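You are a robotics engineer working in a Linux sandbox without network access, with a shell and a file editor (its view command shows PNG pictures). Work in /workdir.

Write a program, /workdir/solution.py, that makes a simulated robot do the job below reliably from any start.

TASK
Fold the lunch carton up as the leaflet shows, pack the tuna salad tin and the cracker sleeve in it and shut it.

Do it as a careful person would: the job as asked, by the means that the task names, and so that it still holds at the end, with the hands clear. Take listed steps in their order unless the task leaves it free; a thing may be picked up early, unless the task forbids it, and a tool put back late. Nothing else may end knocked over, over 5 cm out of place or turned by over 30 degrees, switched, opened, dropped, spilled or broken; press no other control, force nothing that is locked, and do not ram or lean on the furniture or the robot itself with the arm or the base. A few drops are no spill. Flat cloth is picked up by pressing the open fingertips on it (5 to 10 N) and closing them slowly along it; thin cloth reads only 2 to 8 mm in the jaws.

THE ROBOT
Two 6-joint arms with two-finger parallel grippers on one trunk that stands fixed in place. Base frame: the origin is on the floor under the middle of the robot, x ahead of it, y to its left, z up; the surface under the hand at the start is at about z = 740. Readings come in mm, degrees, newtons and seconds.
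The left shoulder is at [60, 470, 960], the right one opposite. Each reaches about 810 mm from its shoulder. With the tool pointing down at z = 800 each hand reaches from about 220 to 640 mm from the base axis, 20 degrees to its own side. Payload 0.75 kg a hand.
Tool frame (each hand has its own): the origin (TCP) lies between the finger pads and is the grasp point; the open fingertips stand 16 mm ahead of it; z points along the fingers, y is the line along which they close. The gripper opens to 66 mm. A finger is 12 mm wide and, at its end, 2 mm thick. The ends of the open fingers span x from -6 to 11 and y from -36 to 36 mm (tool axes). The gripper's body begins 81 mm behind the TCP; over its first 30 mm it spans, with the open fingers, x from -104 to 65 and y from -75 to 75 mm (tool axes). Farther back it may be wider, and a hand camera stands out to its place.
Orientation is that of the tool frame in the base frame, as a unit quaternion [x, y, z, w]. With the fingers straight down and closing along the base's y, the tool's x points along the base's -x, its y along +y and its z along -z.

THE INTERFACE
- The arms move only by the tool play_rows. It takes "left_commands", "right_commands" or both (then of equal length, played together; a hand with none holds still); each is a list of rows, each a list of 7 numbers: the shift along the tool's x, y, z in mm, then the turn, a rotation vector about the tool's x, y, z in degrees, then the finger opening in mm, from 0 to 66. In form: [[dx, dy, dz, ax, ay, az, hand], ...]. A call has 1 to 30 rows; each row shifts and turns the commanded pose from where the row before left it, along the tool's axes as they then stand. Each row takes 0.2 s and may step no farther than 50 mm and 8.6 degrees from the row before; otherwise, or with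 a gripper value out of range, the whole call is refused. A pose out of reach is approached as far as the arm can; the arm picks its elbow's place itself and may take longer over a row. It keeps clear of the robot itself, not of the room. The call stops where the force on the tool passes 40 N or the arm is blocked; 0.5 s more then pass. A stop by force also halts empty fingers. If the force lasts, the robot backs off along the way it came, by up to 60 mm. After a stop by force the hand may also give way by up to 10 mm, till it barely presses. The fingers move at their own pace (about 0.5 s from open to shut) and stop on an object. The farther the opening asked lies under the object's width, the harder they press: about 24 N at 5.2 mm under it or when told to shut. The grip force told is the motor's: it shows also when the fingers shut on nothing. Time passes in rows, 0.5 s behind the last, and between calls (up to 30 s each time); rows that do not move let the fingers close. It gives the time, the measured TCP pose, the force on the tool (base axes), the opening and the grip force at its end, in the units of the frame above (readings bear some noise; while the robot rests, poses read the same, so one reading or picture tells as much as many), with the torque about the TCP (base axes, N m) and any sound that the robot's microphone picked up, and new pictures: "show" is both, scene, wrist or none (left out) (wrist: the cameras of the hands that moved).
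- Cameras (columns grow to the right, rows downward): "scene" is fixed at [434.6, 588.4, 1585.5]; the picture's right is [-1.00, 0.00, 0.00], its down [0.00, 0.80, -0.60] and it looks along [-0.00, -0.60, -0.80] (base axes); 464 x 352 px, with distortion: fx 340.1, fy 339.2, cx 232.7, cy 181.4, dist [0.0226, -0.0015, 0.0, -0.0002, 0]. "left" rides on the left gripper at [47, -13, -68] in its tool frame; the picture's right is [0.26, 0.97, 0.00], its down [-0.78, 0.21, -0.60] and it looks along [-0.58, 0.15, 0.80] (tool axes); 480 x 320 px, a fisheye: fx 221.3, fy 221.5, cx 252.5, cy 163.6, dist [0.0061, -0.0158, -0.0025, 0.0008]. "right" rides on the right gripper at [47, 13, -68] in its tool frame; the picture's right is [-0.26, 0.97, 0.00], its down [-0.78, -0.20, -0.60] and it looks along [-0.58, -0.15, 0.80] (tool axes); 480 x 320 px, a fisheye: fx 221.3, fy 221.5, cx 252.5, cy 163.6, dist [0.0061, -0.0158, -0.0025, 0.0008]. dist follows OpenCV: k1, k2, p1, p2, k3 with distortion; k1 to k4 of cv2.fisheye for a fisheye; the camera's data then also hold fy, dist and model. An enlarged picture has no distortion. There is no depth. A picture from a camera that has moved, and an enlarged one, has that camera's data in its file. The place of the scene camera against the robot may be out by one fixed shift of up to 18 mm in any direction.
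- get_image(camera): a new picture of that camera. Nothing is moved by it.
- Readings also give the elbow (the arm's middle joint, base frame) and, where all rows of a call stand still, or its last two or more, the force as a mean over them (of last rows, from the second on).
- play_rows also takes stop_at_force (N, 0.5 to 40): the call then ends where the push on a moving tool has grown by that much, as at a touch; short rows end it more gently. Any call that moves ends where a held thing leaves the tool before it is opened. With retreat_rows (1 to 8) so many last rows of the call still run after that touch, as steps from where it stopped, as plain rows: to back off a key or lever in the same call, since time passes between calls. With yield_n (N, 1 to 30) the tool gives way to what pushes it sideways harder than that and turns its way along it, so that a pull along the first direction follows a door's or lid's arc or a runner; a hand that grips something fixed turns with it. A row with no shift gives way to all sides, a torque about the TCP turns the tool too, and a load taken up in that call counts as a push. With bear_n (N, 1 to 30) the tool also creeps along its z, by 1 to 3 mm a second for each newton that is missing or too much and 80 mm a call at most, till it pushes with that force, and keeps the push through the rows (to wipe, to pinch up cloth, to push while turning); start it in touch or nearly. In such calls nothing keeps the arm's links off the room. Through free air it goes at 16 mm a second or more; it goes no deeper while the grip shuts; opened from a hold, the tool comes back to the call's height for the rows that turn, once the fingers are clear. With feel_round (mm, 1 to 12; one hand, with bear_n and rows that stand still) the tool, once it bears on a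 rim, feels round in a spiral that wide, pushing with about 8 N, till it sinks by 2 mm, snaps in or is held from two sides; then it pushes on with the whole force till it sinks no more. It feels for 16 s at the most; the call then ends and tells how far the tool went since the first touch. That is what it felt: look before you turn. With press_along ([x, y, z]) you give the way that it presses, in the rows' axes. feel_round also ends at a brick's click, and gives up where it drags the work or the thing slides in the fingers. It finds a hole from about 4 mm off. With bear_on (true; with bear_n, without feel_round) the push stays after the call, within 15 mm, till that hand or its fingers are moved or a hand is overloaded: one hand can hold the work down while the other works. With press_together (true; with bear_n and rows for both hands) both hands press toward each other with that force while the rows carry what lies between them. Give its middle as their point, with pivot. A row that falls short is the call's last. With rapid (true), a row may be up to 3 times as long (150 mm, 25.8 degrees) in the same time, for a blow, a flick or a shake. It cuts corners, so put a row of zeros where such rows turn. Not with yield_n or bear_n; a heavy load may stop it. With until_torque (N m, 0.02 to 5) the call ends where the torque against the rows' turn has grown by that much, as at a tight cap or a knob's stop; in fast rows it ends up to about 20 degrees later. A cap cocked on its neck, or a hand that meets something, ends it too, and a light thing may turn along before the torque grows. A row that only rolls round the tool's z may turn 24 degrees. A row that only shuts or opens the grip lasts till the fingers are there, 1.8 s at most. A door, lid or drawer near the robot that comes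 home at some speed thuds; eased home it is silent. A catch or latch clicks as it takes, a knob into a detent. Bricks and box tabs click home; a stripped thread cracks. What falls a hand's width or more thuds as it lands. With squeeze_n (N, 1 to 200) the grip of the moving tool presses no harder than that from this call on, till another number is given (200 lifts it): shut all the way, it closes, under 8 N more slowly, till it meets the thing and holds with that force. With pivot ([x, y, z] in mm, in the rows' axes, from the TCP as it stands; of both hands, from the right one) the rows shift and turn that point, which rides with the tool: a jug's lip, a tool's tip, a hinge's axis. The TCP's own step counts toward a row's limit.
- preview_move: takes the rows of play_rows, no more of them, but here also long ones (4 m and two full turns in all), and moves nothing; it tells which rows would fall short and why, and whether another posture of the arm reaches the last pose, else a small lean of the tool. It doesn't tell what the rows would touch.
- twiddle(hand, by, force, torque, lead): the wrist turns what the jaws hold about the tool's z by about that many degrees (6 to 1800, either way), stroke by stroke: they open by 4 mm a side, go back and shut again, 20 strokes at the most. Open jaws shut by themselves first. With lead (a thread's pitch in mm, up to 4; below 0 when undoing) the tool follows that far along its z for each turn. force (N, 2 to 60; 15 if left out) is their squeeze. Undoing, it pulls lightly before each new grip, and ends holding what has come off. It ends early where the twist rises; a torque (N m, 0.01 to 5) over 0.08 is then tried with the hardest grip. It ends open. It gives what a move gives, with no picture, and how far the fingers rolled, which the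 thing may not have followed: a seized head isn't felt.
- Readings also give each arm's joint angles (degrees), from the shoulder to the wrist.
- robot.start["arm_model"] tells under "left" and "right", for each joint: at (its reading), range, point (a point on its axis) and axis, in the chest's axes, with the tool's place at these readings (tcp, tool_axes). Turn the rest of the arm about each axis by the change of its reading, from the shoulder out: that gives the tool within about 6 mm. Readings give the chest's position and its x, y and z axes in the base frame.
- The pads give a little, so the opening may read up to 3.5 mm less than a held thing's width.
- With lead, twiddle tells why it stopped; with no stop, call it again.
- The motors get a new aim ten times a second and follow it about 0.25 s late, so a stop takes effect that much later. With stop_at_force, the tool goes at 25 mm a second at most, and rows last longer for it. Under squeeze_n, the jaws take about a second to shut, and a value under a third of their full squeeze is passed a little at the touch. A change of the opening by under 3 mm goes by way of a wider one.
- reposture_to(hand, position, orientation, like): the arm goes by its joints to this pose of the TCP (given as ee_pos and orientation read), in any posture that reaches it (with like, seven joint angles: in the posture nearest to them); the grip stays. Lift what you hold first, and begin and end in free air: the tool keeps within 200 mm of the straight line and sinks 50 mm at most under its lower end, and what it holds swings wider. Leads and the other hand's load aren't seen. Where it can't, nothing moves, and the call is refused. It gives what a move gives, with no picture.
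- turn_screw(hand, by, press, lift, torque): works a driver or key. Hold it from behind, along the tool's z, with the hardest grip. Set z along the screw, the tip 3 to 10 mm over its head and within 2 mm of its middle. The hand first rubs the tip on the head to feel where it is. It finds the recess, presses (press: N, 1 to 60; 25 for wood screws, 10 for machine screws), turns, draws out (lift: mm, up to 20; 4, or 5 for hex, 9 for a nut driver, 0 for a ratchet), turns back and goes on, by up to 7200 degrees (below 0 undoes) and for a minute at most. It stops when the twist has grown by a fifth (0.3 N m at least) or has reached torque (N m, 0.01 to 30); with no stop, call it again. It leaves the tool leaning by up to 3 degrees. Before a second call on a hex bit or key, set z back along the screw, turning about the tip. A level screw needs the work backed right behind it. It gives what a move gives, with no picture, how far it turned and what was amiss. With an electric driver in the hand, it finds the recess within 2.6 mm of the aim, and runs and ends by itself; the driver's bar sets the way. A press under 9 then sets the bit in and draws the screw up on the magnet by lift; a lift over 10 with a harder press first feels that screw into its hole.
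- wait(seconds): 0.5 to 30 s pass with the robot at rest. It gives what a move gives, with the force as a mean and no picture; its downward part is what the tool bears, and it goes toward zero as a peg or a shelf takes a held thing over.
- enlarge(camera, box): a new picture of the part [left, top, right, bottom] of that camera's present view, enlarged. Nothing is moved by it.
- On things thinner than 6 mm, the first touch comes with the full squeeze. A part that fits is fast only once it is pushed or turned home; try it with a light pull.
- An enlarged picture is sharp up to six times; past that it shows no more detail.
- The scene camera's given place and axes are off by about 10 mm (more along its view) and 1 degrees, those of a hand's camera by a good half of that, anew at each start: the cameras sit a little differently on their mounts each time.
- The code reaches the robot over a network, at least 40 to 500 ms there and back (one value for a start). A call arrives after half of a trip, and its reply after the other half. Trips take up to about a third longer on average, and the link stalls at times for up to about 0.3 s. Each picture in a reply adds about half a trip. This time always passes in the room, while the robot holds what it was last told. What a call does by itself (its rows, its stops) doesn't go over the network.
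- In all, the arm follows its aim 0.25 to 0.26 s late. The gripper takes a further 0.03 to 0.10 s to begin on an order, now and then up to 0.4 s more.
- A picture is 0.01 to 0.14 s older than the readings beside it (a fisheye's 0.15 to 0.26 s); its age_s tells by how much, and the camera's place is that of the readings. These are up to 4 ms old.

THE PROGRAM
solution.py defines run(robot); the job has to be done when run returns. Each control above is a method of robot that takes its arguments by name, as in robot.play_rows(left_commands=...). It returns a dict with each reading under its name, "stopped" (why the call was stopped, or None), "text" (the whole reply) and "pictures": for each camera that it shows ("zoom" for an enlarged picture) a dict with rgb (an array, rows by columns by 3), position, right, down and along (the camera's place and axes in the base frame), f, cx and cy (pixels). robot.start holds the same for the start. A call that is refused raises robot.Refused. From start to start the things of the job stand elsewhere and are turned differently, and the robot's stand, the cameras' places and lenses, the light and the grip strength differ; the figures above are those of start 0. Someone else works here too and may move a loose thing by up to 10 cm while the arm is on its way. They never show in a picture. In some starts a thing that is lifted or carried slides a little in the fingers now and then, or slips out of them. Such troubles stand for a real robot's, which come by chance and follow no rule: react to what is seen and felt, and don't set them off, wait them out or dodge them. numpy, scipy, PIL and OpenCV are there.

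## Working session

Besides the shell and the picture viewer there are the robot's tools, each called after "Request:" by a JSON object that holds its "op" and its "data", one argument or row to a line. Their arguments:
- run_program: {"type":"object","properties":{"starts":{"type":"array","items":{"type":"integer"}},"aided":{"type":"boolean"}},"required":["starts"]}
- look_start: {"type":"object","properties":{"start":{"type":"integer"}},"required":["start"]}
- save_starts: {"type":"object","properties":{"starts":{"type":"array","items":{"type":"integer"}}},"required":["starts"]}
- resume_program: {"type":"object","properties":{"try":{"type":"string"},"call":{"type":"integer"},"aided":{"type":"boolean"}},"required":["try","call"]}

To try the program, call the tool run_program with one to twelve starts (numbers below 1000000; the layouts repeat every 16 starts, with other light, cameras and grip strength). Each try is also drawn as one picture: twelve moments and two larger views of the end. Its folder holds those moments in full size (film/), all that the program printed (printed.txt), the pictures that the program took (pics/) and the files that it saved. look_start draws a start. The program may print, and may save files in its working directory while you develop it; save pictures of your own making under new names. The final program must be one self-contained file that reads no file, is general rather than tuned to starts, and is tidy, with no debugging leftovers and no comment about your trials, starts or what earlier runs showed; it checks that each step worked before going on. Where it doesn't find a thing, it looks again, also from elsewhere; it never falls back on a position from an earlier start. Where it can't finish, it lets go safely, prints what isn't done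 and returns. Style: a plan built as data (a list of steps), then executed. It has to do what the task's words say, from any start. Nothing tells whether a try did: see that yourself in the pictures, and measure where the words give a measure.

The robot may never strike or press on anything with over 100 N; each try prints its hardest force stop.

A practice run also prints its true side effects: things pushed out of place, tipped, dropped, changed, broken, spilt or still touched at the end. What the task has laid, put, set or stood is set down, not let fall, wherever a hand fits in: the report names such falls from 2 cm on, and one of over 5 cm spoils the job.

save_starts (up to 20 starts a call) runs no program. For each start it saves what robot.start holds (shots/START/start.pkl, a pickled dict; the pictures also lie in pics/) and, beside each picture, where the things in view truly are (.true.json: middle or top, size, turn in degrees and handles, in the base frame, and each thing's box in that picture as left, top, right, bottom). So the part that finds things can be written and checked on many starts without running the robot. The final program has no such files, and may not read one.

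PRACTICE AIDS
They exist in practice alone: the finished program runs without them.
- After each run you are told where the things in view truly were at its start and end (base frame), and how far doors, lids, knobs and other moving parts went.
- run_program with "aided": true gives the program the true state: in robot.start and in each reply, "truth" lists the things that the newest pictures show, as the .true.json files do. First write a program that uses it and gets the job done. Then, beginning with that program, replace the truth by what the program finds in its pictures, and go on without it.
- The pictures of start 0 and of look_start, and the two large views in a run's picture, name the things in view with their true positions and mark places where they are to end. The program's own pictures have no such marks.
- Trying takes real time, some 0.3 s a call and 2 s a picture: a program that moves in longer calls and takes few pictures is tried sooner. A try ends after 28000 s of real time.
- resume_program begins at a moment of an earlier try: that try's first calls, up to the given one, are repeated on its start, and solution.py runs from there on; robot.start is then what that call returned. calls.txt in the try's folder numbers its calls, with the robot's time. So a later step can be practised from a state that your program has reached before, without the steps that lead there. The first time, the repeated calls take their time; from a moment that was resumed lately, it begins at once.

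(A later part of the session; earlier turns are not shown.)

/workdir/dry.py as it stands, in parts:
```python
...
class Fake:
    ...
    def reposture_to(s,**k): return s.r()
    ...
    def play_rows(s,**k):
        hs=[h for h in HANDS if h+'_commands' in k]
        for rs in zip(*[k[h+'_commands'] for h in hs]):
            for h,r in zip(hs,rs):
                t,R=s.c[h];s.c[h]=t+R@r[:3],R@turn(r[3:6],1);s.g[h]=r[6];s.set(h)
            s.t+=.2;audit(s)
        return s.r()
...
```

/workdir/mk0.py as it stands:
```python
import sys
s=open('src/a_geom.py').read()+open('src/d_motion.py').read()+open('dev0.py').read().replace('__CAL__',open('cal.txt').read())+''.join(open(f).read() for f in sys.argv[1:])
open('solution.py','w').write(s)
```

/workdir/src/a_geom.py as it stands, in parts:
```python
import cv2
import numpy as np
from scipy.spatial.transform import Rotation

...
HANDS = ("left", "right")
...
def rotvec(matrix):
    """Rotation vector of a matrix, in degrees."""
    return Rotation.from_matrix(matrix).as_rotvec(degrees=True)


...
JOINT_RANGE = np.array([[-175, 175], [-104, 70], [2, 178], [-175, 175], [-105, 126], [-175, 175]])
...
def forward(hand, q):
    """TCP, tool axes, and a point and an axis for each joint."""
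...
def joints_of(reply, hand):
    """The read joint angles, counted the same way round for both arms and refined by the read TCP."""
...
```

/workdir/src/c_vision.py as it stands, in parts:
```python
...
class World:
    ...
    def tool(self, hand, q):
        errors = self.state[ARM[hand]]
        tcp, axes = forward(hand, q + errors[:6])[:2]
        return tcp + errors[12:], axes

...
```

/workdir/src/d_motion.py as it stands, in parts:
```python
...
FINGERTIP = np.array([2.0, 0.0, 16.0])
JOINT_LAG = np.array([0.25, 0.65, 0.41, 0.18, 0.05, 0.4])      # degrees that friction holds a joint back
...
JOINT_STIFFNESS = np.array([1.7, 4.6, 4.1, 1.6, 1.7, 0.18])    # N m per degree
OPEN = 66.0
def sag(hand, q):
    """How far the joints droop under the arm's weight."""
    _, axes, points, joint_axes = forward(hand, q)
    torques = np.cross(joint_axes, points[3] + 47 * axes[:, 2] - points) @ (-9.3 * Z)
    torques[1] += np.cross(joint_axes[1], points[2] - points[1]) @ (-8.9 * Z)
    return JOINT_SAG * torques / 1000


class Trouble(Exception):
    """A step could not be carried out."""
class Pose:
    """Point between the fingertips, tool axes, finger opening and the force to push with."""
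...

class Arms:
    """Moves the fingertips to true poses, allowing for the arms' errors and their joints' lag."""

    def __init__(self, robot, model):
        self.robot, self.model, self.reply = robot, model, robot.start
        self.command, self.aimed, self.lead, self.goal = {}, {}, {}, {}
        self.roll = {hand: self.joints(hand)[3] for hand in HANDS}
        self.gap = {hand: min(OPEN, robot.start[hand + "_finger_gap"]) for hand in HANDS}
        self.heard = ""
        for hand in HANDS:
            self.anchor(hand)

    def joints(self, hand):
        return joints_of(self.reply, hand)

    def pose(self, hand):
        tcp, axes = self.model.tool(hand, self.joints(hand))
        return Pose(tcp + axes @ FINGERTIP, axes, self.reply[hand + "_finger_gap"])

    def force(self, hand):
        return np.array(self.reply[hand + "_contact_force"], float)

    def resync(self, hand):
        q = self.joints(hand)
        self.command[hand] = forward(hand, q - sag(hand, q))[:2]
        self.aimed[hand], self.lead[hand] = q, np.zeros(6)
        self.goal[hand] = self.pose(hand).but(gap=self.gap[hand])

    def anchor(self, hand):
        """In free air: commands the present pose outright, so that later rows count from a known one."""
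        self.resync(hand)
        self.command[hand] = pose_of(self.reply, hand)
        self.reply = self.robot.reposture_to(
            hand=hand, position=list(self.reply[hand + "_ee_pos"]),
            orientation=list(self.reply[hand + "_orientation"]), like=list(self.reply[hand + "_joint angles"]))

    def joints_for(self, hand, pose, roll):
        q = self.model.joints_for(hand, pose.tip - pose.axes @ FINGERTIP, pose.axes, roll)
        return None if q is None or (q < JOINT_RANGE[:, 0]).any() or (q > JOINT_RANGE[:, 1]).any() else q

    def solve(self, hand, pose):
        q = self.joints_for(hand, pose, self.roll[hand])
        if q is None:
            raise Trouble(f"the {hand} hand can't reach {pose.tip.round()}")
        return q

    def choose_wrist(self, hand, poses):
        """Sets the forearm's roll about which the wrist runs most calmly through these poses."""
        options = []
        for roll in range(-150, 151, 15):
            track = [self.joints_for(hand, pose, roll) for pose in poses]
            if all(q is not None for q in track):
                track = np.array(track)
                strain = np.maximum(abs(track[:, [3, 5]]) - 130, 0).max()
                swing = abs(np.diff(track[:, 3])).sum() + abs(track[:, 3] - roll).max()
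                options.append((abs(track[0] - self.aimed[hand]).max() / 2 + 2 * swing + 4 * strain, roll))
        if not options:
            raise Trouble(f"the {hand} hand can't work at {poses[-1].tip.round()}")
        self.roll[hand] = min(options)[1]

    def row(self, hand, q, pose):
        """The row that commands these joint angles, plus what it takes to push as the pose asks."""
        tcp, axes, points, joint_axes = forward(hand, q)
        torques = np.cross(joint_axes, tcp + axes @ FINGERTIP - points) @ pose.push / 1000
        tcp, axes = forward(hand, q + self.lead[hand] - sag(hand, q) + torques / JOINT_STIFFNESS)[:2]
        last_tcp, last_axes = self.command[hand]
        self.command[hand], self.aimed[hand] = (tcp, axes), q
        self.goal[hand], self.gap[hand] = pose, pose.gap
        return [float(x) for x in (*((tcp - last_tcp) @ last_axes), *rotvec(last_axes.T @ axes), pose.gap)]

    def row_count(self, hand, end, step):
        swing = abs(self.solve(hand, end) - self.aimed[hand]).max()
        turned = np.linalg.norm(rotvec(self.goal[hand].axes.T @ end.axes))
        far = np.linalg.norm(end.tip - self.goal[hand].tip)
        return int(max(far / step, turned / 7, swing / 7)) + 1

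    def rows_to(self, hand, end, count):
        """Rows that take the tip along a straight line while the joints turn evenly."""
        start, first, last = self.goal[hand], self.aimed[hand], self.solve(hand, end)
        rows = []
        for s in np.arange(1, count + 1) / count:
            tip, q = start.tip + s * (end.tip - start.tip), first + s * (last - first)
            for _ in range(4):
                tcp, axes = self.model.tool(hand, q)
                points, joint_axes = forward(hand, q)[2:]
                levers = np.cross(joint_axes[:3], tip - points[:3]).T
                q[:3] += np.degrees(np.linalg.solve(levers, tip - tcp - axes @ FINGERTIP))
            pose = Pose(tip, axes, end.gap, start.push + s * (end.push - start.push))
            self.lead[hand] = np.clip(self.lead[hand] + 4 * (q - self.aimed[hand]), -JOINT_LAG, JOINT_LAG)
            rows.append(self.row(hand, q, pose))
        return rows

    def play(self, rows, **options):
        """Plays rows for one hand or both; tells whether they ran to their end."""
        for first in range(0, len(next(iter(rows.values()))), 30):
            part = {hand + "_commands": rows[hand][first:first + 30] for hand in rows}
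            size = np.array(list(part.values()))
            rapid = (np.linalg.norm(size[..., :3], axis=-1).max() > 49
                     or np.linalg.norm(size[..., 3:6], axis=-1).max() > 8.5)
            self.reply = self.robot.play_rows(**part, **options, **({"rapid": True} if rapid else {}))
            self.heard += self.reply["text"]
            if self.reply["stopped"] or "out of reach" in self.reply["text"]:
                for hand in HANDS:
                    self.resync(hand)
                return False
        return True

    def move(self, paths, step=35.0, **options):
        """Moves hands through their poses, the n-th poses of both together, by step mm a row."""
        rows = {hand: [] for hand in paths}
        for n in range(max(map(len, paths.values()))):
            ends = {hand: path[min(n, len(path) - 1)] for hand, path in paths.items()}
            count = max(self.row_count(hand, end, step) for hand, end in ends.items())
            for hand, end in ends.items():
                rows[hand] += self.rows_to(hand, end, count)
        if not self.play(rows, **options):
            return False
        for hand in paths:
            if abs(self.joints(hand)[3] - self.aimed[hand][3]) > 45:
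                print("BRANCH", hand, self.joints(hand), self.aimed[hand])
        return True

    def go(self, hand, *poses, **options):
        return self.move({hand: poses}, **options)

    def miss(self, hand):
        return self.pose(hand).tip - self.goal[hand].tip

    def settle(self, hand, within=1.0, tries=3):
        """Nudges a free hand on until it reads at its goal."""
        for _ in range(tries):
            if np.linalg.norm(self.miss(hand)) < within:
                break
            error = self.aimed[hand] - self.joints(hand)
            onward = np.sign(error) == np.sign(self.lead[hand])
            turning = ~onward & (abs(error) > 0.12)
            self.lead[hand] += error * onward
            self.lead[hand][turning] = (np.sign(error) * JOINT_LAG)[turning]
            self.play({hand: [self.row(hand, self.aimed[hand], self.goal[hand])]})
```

View /workdir/v/m.png

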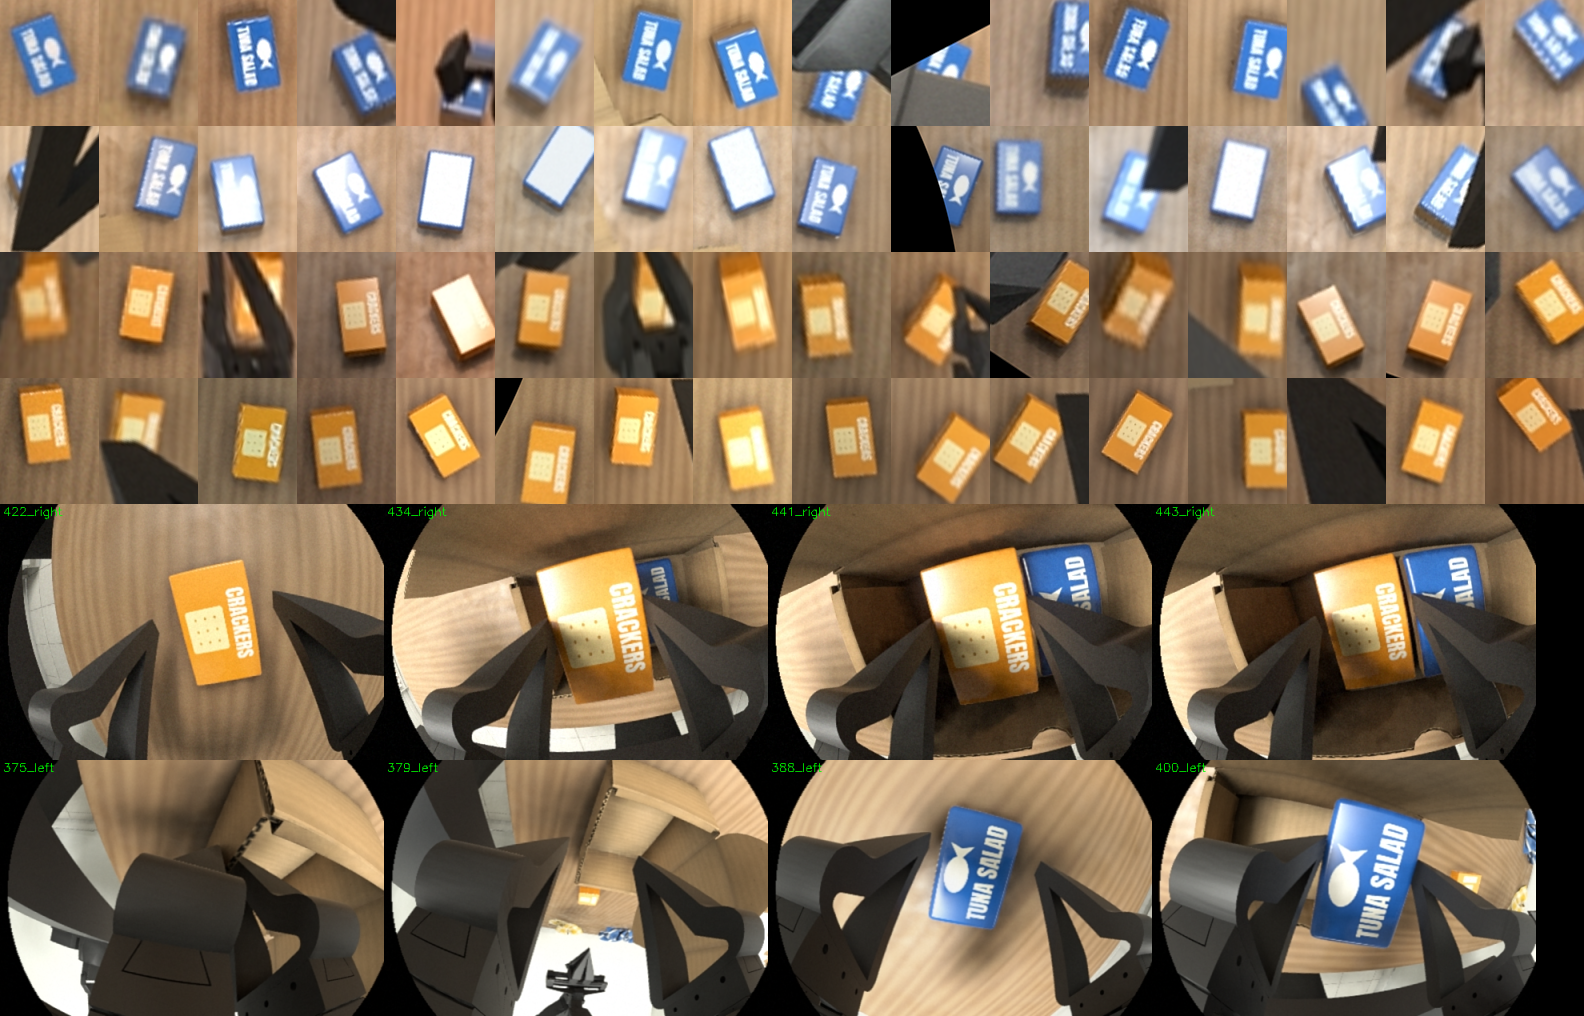

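```bash
cd /workdir; for r in 045 048 052 054 056 057 058 059 060 061 062 067; do echo "== $r"; sed -n '/^def run/,$p' runs/${r}_start0/solution.py; done; cut -c1-150 runs/054_start0/printed.txt | head -70
```

```text
== 045
def run(robot):
    a=Dev(robot);front(a);back(a)
    h,o='right','left';away(a,h);away(a,o);clamp(a,o);a.cam(h);foldear(a,h,1);foldear(a,h,-1);unclamp(a,o);away(a,o);away(a,h);a.look()
    h,o=o,h;clamp(a,o);a.cam(h);foldear(a,h,1);foldear(a,h,-1);a.look()
== 048
def run(robot):
    a=Dev(robot);a.look();back(a)
== 052
def run(robot):
    a=Dev(robot);a.ang.update(F=87,B=87);a.look()
    clamp(a,'right',88);slide(a,'right',(385,0),0);foldear(a,'left',-1);foldear(a,'left',1);away(a,'left');unclamp(a,'right');away(a,'right');a.look()
    clamp(a,'left',88);foldear(a,'right',-1);foldear(a,'right',1);raise_side(a,'right');away(a,'right');unclamp(a,'left');away(a,'left');a.look()
    clamp(a,'right',88);raise_side(a,'left');slide(a,'right',(395,0),8);square(a,'left');roll(a,'left');away(a,'left');unclamp(a,'right');away(a,'right');a.look()
    clamp(a,'left',88);slide(a,'left',(395,0),-8);square(a,'right');roll(a,'right');away(a,'right');unclamp(a,'left');away(a,'left');a.look()
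== 054
def run(robot):
    a=Dev(robot);a.ang.update(F=87,B=85);a.look()
    clamp(a,'right',88);slide(a,'right',(390,0));foldear(a,'left',-1);pushear(a,'left');away(a,'left');unclamp(a,'right');away(a,'right');a.look()
    clamp(a,'left',88);a.cam('left');foldear(a,'right',-1);pushear(a,'right');away(a,'right');raise_side(a,'right');away(a,'right');unclamp(a,'left');away(a,'left');a.look()
    assert a.ang['row']>15
    clamp(a,'right',88);a.cam('right');raise_side(a,'left');assert a.ang['low']>15
    slide(a,'right',(405,0),8);away(a,'left');unclamp(a,'right');away(a,'right');a.look()
    lidclamp(a,'right');a.look();roll(a,'left');away(a,'left');unclamp(a,'right');away(a,'right');a.look()
== 056
def run(robot):
    a=Dev(robot);a.ang.update(F=87,B=84);a.look()
    lidclamp(a,'left');a.cam('left');slide(a,'left',(400,10),-8);a.look();roll(a,'right');assert a.ang['row']>80
    away(a,'right');ridge(a,'right');away(a,'right');unclamp(a,'left');away(a,'left');ridge(a,'left');away(a,'left');a.look()
== 057
def run(robot):
    a=Dev(robot);a.ang.update(F=87,B=84);a.look()
    clamp(a,'left',88,F=0);slide(a,'left',(400,10),-8);prop(a,'right');a.cam('right');unclamp(a,'left');away(a,'left');a.look()
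    lidclamp(a,'left');a.look();roll(a,'right');assert a.ang['row']>40
    away(a,'right');ridge(a,'right');away(a,'right');unclamp(a,'left');away(a,'left');ridge(a,'left');away(a,'left');a.look()
== 058
def run(robot):
    Arms.anchor=Arms.resync
    a=Dev(robot);a.ang.update(F=87,B=84);a.look();h='right';a.gap['right']=0
    lidclamp(a,'left');a.look()
    a.choose_wrist(h,[risepose(a,h,0,0)]+[rollpose(a,h,x) for x in range(0,181,20)])
    for k in (.2,.5,.75,1): a.go(h,risepose(a,h,0,k),step=8);a.say(h,k);a.cam(h)
    for ph in (25,45,70,90,110):
        a.go(h,rollpose(a,h,ph),step=4);a.say(h,ph);a.cam(h);a.look(at=(0,-80,80))
== 059
def run(robot):
    a=Dev(robot);a.ang.update(F=87,B=84);a.look()
    clamp(a,'right',88);ridge(a,'left');away(a,'left');unclamp(a,'right');away(a,'right');a.look()
    h='right';o='left'
    clamp(a,o,88);slide(a,o,(405,30),-8);raise_side(a,h);prop(a,h);roll(a,h);ridge(a,h);away(a,h);unclamp(a,o);away(a,o);a.look()
== 060
def run(robot):
    a=Dev(robot);a.ang.update(F=87,B=84);a.look()
    for h in HANDS:
        s=SIGN[h];p=a.P((-18,-25*s,55),(-90*s,35,90*s),66);a.choose_wrist(h,[p]);a.go(h,p.back(120),p);a.zoom(h,(0,-76*s,3),30);a.go(h,p.back(120));away(a,h)
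== 061
def run(robot):
    a=Dev(robot);a.ang.update(F=87,B=84);a.look();h='right';S=SIGN[h]
    clamp(a,'left',88)
    p=a.P((-3,70*S,66),(-90*S,60,180),0);a.choose_wrist(h,[p]);a.go(h,p.but(40*Z).back(60),p.but(15*Z));a.settle(h)
    for z in (10,6,3,0,-3,-6): a.go(h,p.but(z*Z),step=2);a.say(h,z)
    a.cam(h)
    V=UV(a)[1]*S
    a.go(h,p.but(-6*Z,push=6*V),step=2);a.say(h,'out');a.cam(h)
    a.go(h,p.but(15*Z),p.but(40*Z).back(60));a.cam(h)
== 062
def run(robot):
    Arms.anchor=Arms.resync
    a=Dev(robot);a.ang.update(F=88,B=84);a.look();unclamp(a,'left');away(a,'left');away(a,'right');del Arms.anchor;Arms.anchor=AN
    for h in HANDS: a.anchor(h)
    a.look()
    pack(a,'left','tuna salad tin',-31);pack(a,'right','cracker sleeve',33)
    clamp(a,'right',88,30,38);slide(a,'right',(360,50),0);foldtuck(a,'left');foldwing(a,'left');away(a,'left');unclamp(a,'right');away(a,'right');a.look()
    clamp(a,'left',88,22,3);slide(a,'left',(345,-50),0);foldwing(a,'right');away(a,'right');unclamp(a,'left');away(a,'left');a.look()
    shut(a,'right')
AN=Arms.anchor
== 067
def run(robot):
    AN=Arms.anchor;Arms.anchor=Arms.resync
    a=Dev(robot);a.ang.update(F=88,B=84);a.look();unclamp(a,'left');Arms.anchor=AN
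    for h in HANDS: a.anchor(h)
    away(a,'right');a.look();clamp(a,'left',88);slide(a,'left',(355,25),0);unclamp(a,'left');a.cam('left');away(a,'left');a.look()
    pack(a,'left','tuna salad tin',-28);pack(a,'right','cracker sleeve',32)
    ridgehold(a,'left');foldwing(a,'right');away(a,'right');unridge(a,'left');a.look()
    ridgehold(a,'right');foldwing(a,'left');foldtuck(a,'left',100);cornerhold(a,'right');a.cam('right');print([a.C(np.array(a.T[n]['centre'])) for n in ('tuna salad tin','cracker sleeve')]);shut(a,'left');away(a,'left');away(a,'right');a.look()
  LOOK  [364.2  -1.2] 21.4 0 lbe=-10 lfe=-13 rbe=-10 rfe=-13
r clamp t 173.5 at [-49.6 -28.9  43.8] miss [ 0.4  1.3 -0.6] F [-1.4 -0.9 14.4] g 2.4
  LOOK  [385.2  -0.8] 2.4 0 B=86 F=89 lfe=-13 rbe=-10 rfe=-13
  TEXT ['stopped in row 14 (left hand): the held thing left the tool; the commanded pose is now the measured one']
  LOOK  [389.8  -4.8] -1.1 0 B=84 F=88 lbe=-10 lfe=172 rbe=-10 rfe=-13
l pinch t 186.2 at [-49.5  62.5  38. ] miss [-0.4 -0.2  0.3] F [0.4 0.7 0.7] g 4.3
  LOOK  [389.8  -4.3] -0.4 0 B=84 F=88 lbe=-10 lfe=172 rbe=-10 rfe=-13
  LOOK rel [389.2  -3.8] 0.2 0 B=84 F=88 lbe=-10 lfe=95 rbe=-10 rfe=-13
  LOOK over [390.   -4.8] -0.7 0 B=82 F=89 lbe=133 lfe=95 rbe=-10 rfe=-13
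  LOOK rel [389.8  -4.7] -0.4 0 B=82 F=88 lbe=68 lfe=95 rbe=-10 rfe=-13
  LOOK  [390.   -4.2] 0.0 0 lbe=68 lfe=95 rbe=-10 rfe=-13
l clamp t 222.6 at [-51.4  30.2  45.2] miss [-1.   0.2  0.8] F [ 5.  -5.6 10.7] g 2.4
  LOOK  [390.   -4.3] 0.5 0 B=82 F=87 lbe=68 lfe=95 rfe=-13
  LOOK  [393.   -0.7] 2.8 0 B=81 F=87 lbe=68 lfe=95 rbe=-10 rfe=170
r pinch t 233.1 at [-50.2 -63.8  35.4] miss [ 5.6 -5.1 -4. ] F [ 2.  -5.1  3.6] g 3.7
  LOOK  [392.8  -0.7] 2.6 0 B=81 F=87 lbe=68 lfe=95 rbe=-10 rfe=172
  LOOK rel [392.8  -0.8] 2.4 0 B=81 F=86 lbe=68 lfe=95 rbe=-10 rfe=96
  LOOK over [392.2  -1. ] 2.4 0 B=82 F=86 lbe=68 lfe=95 rbe=134 rfe=96
  LOOK rel [392.2  -1. ] 2.4 0 B=81 F=86 lbe=68 lfe=95 rbe=68 rfe=96
  LOOK lifted [390.7  -1.2] 2.4 2 B=81 F=65 lbe=68 lfe=95 rbe=68 rfe=96
  LOOK down [395.3  -4.3] 1.8 7 B=81 F=93 lbe=68 lfe=95 low=3 rbe=68 rfe=96 row=23
  LOOK up [394.   -4.3] 0.7 2 B=74 F=89 lbe=68 lfe=95 rbe=87 rfe=96 row=83
  LOOK rel [394.   -4.3] 0.7 0 B=74 F=86 lbe=68 lfe=95 rfe=96 row=39
  LOOK  [394.  -4.] 0.7 0 lbe=68 lfe=95 rbe=68 rfe=96 row=39
r clamp t 294.7 at [-50.8 -29.4  44.9] miss [-0.4  0.6  0.5] F [-5.7 -6.9 21.1] g 2.5
  LOOK  [391.   -2.9] 1.2 0 B=74 F=91 lbe=68 lfe=95 rbe=68 rfe=96 row=39
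  LOOK lifted [386.2  -1. ] 2.7 5 B=74 F=62 lbe=68 lfe=95 rbe=68 rfe=96 row=39
  LOOK down [394.  -2.] 2.1 2 B=74 F=90 lbe=68 lfe=95 low=21 rbe=68 rfe=96 row=39
  LOOK up [394.  -2.] 2.1 0 B=71 F=89 lbe=88 lfe=95 low=86 rbe=68 rfe=96 row=39
  LOOK rel [394.  -2.] 2.1 0 B=71 F=89 lfe=95 low=41 rbe=68 rfe=96 row=39
  LOOK  [400.    1.2] 6.2 0 B=71 F=90 lfe=95 low=41 rbe=68 rfe=96 row=39
  LOOK  [400.2   1.8] 6.5 0 lbe=68 lfe=95 low=41 rbe=68 rfe=96 row=39
r lidclamp t 342.7 at [ 48.1 -41.8 128.9] miss [-0.8  0.2  1.4] F [-6.3 -3.4  6. ] g 2.2
  LOOK  [386.3  -0.2] 6.5 0 B=81 L=7 rbe=69 rfe=96 row=31
l 155 t 363.6 at [-5.  68.  24.2] miss [ 0.3 -2.3  3.7] F [-2.7  4.6  2.8] g 30.4
  LOOK  [389.2  -3.9] 7.0 0 B=81 F=88 L=7 lbe=89 lfe=95 liw=77 low=90 lwt=79 rbe=68
  TEXT ['stopped in row 5 (left hand): the held thing left the tool; the commanded pose is now the measured one']
  TEXT ['stopped in row 2 (left hand): the held thing left the tool; the commanded pose is now the measured one']
l 180 t 366.5 at [-5.5 78.7 22.1] miss [0. 0. 0.] F [ 1.7 -2.8 -0.4] g 18.1
  LOOK  [390.3  -1.8] 6.5 0 B=82 F=88 L=6 lbe=89 lfe=89 liw=104 low=90 lwt=71 rbe=68
  LOOK dn [393.3  -1. ] 5.8 0 B=84 F=88 L=5 lbe=90 lfe=90 liw=107 low=90 lwt=73 rbe=68
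  LOOK dn [394.9  -2. ] 6.0 0 B=84 F=88 L=5 lbe=90 lfe=90 liw=106 low=90 lwt=75 rbe=69
  LOOK dn [395.1  -2. ] 5.7 0 B=84 F=88 L=5 lbe=90 lfe=90 liw=106 low=90 lwt=74 rbe=69
  LOOK rel [395.   -1.8] 6.3 0 B=84 F=87 L=5 lbe=89 lfe=89 liw=105 low=90 lwt=74 rbe=69
  LOOK  [395.   -1.8] 6.2 0 lbe=89 lfe=89 liw=105 low=90 lwt=74 rbe=69 rfe=96 row=24
```

```bash
cd /workdir; cp src/d_motion.py d_motion_old.py; sed -i "s#src/d_motion.py#d_motion_old.py#" mk0.py; python3 - <<'E'
s=open('src/d_motion.py').read()
s=s[:s.index('class Arms')]+'''class Arms:
    """Moves the fingertips to true poses, allowing for the arms' errors and their joints' lag."""

    def __init__(self, robot, world):
        self.robot, self.world, self.reply = robot, world, robot.start
        self.command, self.aimed, self.goal = {}, {}, {}
        self.lead = {hand: np.zeros(6) for hand in HANDS}
        self.roll = {hand: self.joints(hand)[3] for hand in HANDS}
        self.gap = {hand: min(OPEN, self.opening(hand)) for hand in HANDS}
        self.clicks = 0
        self.anchor()
        self.drop_goals()

    def joints(self, hand):
        return joints_of(self.reply, hand)

    def opening(self, hand):
        return self.reply[hand + "_finger_gap"]

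    def pose(self, hand):
        tcp, axes = self.world.tool(hand, self.joints(hand))
        return Pose(tcp + axes @ FINGERTIP, axes, self.gap[hand])

    def miss(self, hand):
        return self.pose(hand).tip - self.goal[hand].tip

    def note(self, reply):
        self.reply = reply
        self.clicks += "click" in reply["text"]

    def wait(self, seconds):
        self.note(self.robot.wait(seconds=seconds))

    def anchor(self):
        """Commands the present poses outright, so that later rows count from known ones."""
        for hand in HANDS:
            q = self.joints(hand)
            tcp, axes = self.command[hand] = forward(hand, q - sag(hand, q))[:2]
            with suppress(self.robot.Refused):
                self.note(self.robot.reposture_to(
                    hand=hand, position=tcp.tolist(), orientation=Rotation.from_matrix(axes).as_quat().tolist(),
                    like=list(self.reply[hand + "_joint angles"])))

    def drop_goals(self):
        for hand in HANDS:
            self.aimed[hand], self.goal[hand] = self.joints(hand), self.pose(hand)

    def joints_for(self, hand, pose, roll):
        q = self.world.joints_for(hand, pose.tip - pose.axes @ FINGERTIP, pose.axes, roll)
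        return None if q is None or (q < JOINT_RANGE[:, 0]).any() or (q > JOINT_RANGE[:, 1]).any() else q

    def solve(self, hand, pose):
        q = self.joints_for(hand, pose, self.roll[hand])
        if q is None:
            raise Trouble(f"the {hand} hand can't reach {pose.tip.round()}")
        return q

    def choose_wrist(self, hand, *poses):
        """Sets the forearm's roll about which the wrist runs most calmly through these poses."""
        options = []
        for roll in range(-150, 151, 15):
            track = [self.joints_for(hand, pose, roll) for pose in poses]
            if all(q is not None for q in track):
                track = np.array(track)
                strain = np.maximum(abs(track[:, [3, 5]]) - 130, 0).max()
                swing = abs(np.diff(track[:, 3])).sum() + abs(track[:, 3] - roll).max()
                options.append((abs(track[0] - self.aimed[hand]).max() / 2 + 2 * swing + 4 * strain, roll))
        if not options:
            raise Trouble(f"the {hand} hand can't work at {poses[-1].tip.round()}")
        self.roll[hand] = min(options)[1]

    def row_count(self, hand, start, end, step):
        swing = abs(self.solve(hand, end) - start[0]).max()
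        turned = np.linalg.norm(rotvec(start[1].axes.T @ end.axes))
        return int(max(np.linalg.norm(end.tip - start[1].tip) / step, turned / 7, swing / 7)) + 1

    def stations(self, hand, start, end, count):
        """Joint angles and poses that take the tip along a straight line while the wrist turns evenly."""
        (first, begin), last = start, self.solve(hand, end)
        for s in np.arange(1, count + 1) / count:
            tip, q = begin.tip + s * (end.tip - begin.tip), first + s * (last - first)
            for _ in range(4):
                tcp, axes = self.world.tool(hand, q)
                points, joint_axes = forward(hand, q)[2:]
                levers = np.cross(joint_axes[:3], tip - points[:3]).T
                q[:3] += np.degrees(np.linalg.solve(levers, tip - tcp - axes @ FINGERTIP))
            yield q, Pose(tip, axes, end.gap, begin.push + s * (end.push - begin.push))

    def row(self, hand, q, pose):
        """The row that commands these joint angles, plus what it takes to push as the pose asks."""
        self.lead[hand] = np.clip(self.lead[hand] + 4 * (q - self.aimed[hand]), -JOINT_LAG, JOINT_LAG)
        tcp, axes, points, joint_axes = forward(hand, q)
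        torques = np.cross(joint_axes, tcp + axes @ FINGERTIP - points) @ pose.push / 1000
        tcp, axes = forward(hand, q + self.lead[hand] + self.trim[hand] - sag(hand, q)
                            + torques / JOINT_STIFFNESS)[:2]
        last_tcp, last_axes = self.command[hand]
        self.command[hand], self.aimed[hand], self.goal[hand] = (tcp, axes), q, pose
        if abs(pose.gap - self.gap[hand]) > 3:
            self.gap[hand] = min(pose.gap, OPEN)
        return [float(x) for x in (*((tcp - last_tcp) @ last_axes), *rotvec(last_axes.T @ axes), self.gap[hand])]

    def play(self, tracks, **options):
        """Plays the hands' stations. Card that slides out of the fingers stops a call, but not the move."""
        while any(tracks.values()):
            rows = {hand + "_commands": [self.row(hand, *station) for station in track[:30]]
                    for hand, track in tracks.items()}
            size = np.array(list(rows.values()))
            rapid = (np.linalg.norm(size[..., :3], axis=-1).max() > 49
                     or np.linalg.norm(size[..., 3:6], axis=-1).max() > 8.5)
            self.note(self.robot.play_rows(**rows, **options, **({"rapid": True} if rapid else {})))
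            slid = re.search(r"stopped in row (\\d+).*left the tool", self.reply["text"])
            if self.reply["stopped"] or "out of reach" in self.reply["text"]:
                reason = self.reply["stopped"] or "out of reach"
                self.anchor()
                if not slid:
                    self.drop_goals()
                    raise Trouble(reason)
            tracks = {hand: track[min(int(slid[1]), len(track) - 1) if slid else 30:] for hand, track in tracks.items()}
            if slid:
                count = max(map(len, tracks.values()))
                tracks = {hand: tracks.get(hand, count * [(self.aimed[hand], self.goal[hand])]) for hand in HANDS}

    def move(self, paths, step=35.0, **options):
        """Moves hands through their poses, the n-th poses of both together, by step mm a row."""
        tracks = {hand: [(self.aimed[hand], self.goal[hand])] for hand in paths}
        for n in range(max(map(len, paths.values()))):
            ends = {hand: path[min(n, len(path) - 1)] for hand, path in paths.items()}
            count = max(self.row_count(hand, tracks[hand][-1], end, step) for hand, end in ends.items())
            for hand, end in ends.items():
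                tracks[hand] += self.stations(hand, tracks[hand][-1], end, count)
        self.play({hand: track[1:] for hand, track in tracks.items()}, **options)

    def go(self, hand, *poses, **options):
        self.move({hand: poses}, **options)

    def settle(self, hand):
        """Nudges a free hand on until it reads at its goal."""
        for _ in range(3):
            if np.linalg.norm(self.miss(hand)) < 1:
                break
            error = self.aimed[hand] - self.joints(hand)
            onward = np.sign(error) == np.sign(self.lead[hand])
            turning = ~onward & (abs(error) > 0.12)
            self.trim[hand] = (self.trim[hand] + error * onward) * ~turning
            self.lead[hand][turning] = (np.sign(error) * JOINT_LAG)[turning]
            self.play({hand: [(self.aimed[hand], self.goal[hand])]})
        self.trim[hand] = np.zeros(6)
'''
s=s.replace('''        self.lead = {hand: np.zeros(6) for hand in HANDS}
''','''        self.lead = {hand: np.zeros(6) for hand in HANDS}
        self.trim = {hand: np.zeros(6) for hand in HANDS}
''')
open('src/d_motion.py','w').write(s)
s=open('src/a_geom.py').read()
s=s.replace('import cv2\n','import re\nfrom collections import namedtuple\nfrom contextlib import suppress\n\nimport cv2\n',1).replace('from scipy.spatial','from scipy.optimize import minimize\nfrom scipy.spatial',1)
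open('src/a_geom.py','w').write(s)
E
cut -c1-140 runs/045_start0/printed.txt | head -24;  cut -c1-140 runs/048_start0/printed.txt | head -24; grep -h -i "heard\|click" runs/06[01]*/printed.txt | head -3; cut -c1-160 runs/059_start0/printed.txt | sed -n 6,30p
```

```text
r hold t 11.0 at [32.2 21.2  5.1] miss [ 2.1 -0.8  0.1] F [-4.4 -3.4 23.3] g 0.0
l touch t 20.4 at [-84.9  49.7  10. ] miss [ 0.7 -0.3 -0.3] F [-2.   5.2 11.2] g 66.0
l push t 21.9 at [-77.8  52.3   9.4] miss [ 0.9  2.3 -0.6] F [-14.1   6.2   7.4] g 66.0
l 75 t 26.2 at [-21.4  61.4  33.4] miss [ 15.   10.9 -11.1] F [-5.1  2.7  3. ] g 66.0
  LOOK rel [386.8  -1.8] -3.1 0 F=1
l touch t 35.1 at [-91.3  49.2   9.6] miss [ 0.1  0.6 -0.7] F [-2.1  7.2 12.5] g 66.0
l push t 36.6 at [-78.9  50.6   9.6] miss [5.5 1.6 0. ] F [-11.9   3.    9.8] g 66.0
l 75 t 41.0 at [-47.7  50.9  39.6] miss [-5.5  1.6 -4.7] F [-13.6   6.   11.6] g 66.0
  LOOK rel [388.2  -1.7] -3.9 0 F=28
l over t 49.9 at [16.7 27.8 36. ] miss [-11.3 -11.4   8.7] F [-12.5   6.3  15.8] g 66.0
  LOOK  [388.2  -1.7] -3.9 0 F=144 lfe=-19 rfe=-19
  LOOK  [389.   -1.8] -4.1 0 F=147 lfe=-29 rfe=-29
  LOOK rel [389.   -1.8] -4.1 0 F=88 lfe=-13 rfe=-13
r clamp t 87.5 at [-50.5 -30.2  46.8] miss [-0.1 -0.2  2.4] F [1.1 2.  0.4] g 2.5
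  LOOK up [385.8  -6.9] 0.1 8 F=55 lfe=-13 rbe=1 rfe=-13 row=1 rwt=1
{'name': 'lunch carton', 'centre': [386.0, -7.0, 779.0], 'size': [166.0, 98.0, 3.0], 'yaw': -90.0, 'tilt': 8, 'foot_top_z': [768.0, 789.0]}
  LOOK dn [383. -10.] -4.8 0 F=88 rbe=1 rfe=-13 rlw=1 rwt=1
r hold t 114.9 at [  10.1 -134.5    5.6] miss [0.1 1.5 0.6] F [-3.7 -7.8 29.5] g 0.0
  LOOK  [383. -10.] -4.8 0 F=88 rbe=1 rfe=-13 rlw=1 rwt=1
Traceback (most recent call last):
r clamp t 88.0 at [-50.4 -30.6  44.2] miss [ 0.1 -0.6 -0.2] F [ 1.8  1.7 -0.3] g 2.4
  LOOK up [367.9  -0. ] 20.6 7 F=54 lfe=-13 rbe=1 rfe=-13 riw=1 row=1 rwt=1
  LOOK dn [369.    0.7] 19.7 6 B=1 F=88 rbe=1 rfe=-13 riw=1 rlw=1 row=1 rwt=1
r hold t 111.8 at [  10.  -133.6    5.6] miss [-0.8  2.2  0.6] F [-3.2 -3.2 24.6] g 0.0
  LOOK  [369.    0.3] 19.8 5 B=4 F=88 L=3 rbe=4 rfe=-13 riw=1 rlw=1 row=5 rwt=2
  LOOK 50 [368.9  -0.8] 20.1 11 B=31 F=88 L=11 rbe=2 rfe=-13 riw=1 rlw=1 row=8 rwt=5
  LOOK 90 [368.   0.] 20.3 6 B=83 F=88 L=9 rbe=-7 rfe=-13 riw=1 rlw=1 row=6 rwt=3
  LOOK 130 [368.   0.] 20.3 4 B=129 F=88 L=6 lfe=-13 rbe=-4 rfe=-13 riw=1 rlw=1 row=3 rwt=3
  LOOK  [368.1   0.3] 20.0 0 B=137 F=88 L=2 lbe=-5 lfe=-13 rbe=-5 rfe=-13 riw=1 rlw=1 rwt=2
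l over t 126.9 at [21.8 11.7 45.3] miss [16.9  5.7  8.4] F [ 3.2  4.1 10.4] g 64.9
  LOOK  [368.    0.2] 20.3 0 B=142 F=88 L=2 lbe=-10 rbe=-10 rfe=-13 riw=1 rlw=1 rwt=2
  LOOK  [366.8   0.2] 20.8 0 B=146 F=87 L=1 lbe=-24 rbe=-24 rfe=-13 riw=1 rlw=1 rwt=2
  LOOK  [364.2  -0.3] 21.9 0 B=87 F=87 L=2 rbe=-10 rfe=-13 riw=1 rlw=1 rwt=2
  TEXT ['heard: click']
  LOOK  [392.3  -0.2] 6.6 0 B=84 F=90 lbe=89 lfe=89 liw=88 low=90 lwt=91 rbe=69 rfe=96 row=26
  LOOK  [393.   -0.2] 6.9 0 lbe=89 lfe=89 liw=88 low=90 lwt=91 rbe=69 rfe=96 row=26
l clamp t 444.6 at [-50.3  31.1  44.1] miss [-0.   1.1 -0.3] F [ 3.9 -5.2  9.2] g 2.4
  LOOK  [403.   33.3] -7.5 2 B=84 F=90 lbe=89 lfe=89 liw=88 low=90 lwt=91 rbe=69 rfe=96
  LOOK lifted [398.9  34.3] -6.6 26 B=84 F=90 lbe=89 lfe=89 liw=88 low=90 lwt=91 rfe=96
  LOOK down [406.7  28.8] -7.2 1 F=90 lbe=89 lfe=89 liw=89 low=90 lwt=91 rbe=88 rfe=96 row=81
  LOOK up [406.7  28.8] -7.2 0 F=89 lbe=89 lfe=89 liw=89 low=90 lwt=91 rbe=90 rfe=96 riw=11 row=90 rwt=56
  LOOK rel [406.9  28.7] -7.2 0 B=83 F=89 lbe=89 lfe=89 liw=89 low=90 lwt=91 rfe=96 rwt=27
r 155 t 499.3 at [ -1.6 -67.7  23.8] miss [3.7 2.2 3.3] F [-3.1 -4.   3. ] g 30.4
  LOOK  [407.3  28.8] -7.2 0 B=83 F=89 lbe=89 lfe=89 liw=89 low=90 lwt=91 rbe=89 rfe=94 riw=60 row=90 rwt=92
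  TEXT ['stopped in row 5 (right hand): the held thing left the tool; the commanded pose is now the measured one']
r 180 t 502.5 at [ -7.9 -80.1  24.8] miss [-2.5  3.  -2.8] F [-0.3  0.2 -2.6] g 16.2
  LOOK  [404.7  28. ] -8.6 3 B=83 F=89 lbe=89 lfe=89 liw=89 low=90 lwt=91 rbe=89 rfe=89 riw=107 row=90 rwt=70
  LOOK dn [402.8  27. ] -9.7 0 F=86 lbe=89 lfe=89 liw=89 low=90 lwt=90 rbe=90 rfe=90 riw=104 row=90 rwt=77
  LOOK rel [402.   27.8] -9.6 0 F=86 lbe=89 lfe=89 liw=89 low=90 lwt=90 rbe=89 rfe=89 riw=102 row=90 rwt=77
r ridge t 518.6 at [ -0.5 -66.3  73.7] miss [2.7 1.3 7.7] F [-4.1 -3.  35.1] g 0.0
  LOOK  [402.9  29.8] -8.3 0 F=86 lbe=89 lfe=89 liw=89 low=90 lwt=90 rbe=89 rfe=89 riw=102 row=90 rwt=77
  LOOK  [402.8  29.8] -8.2 0 B=83 F=86 lbe=89 lfe=89 liw=89 low=90 lwt=90 rfe=89 riw=102 row=90 rwt=77
  LOOK  [403.   29.2] -7.6 0 lbe=89 lfe=89 liw=89 low=90 lwt=90 rbe=89 rfe=89 riw=102 row=90 rwt=77
```

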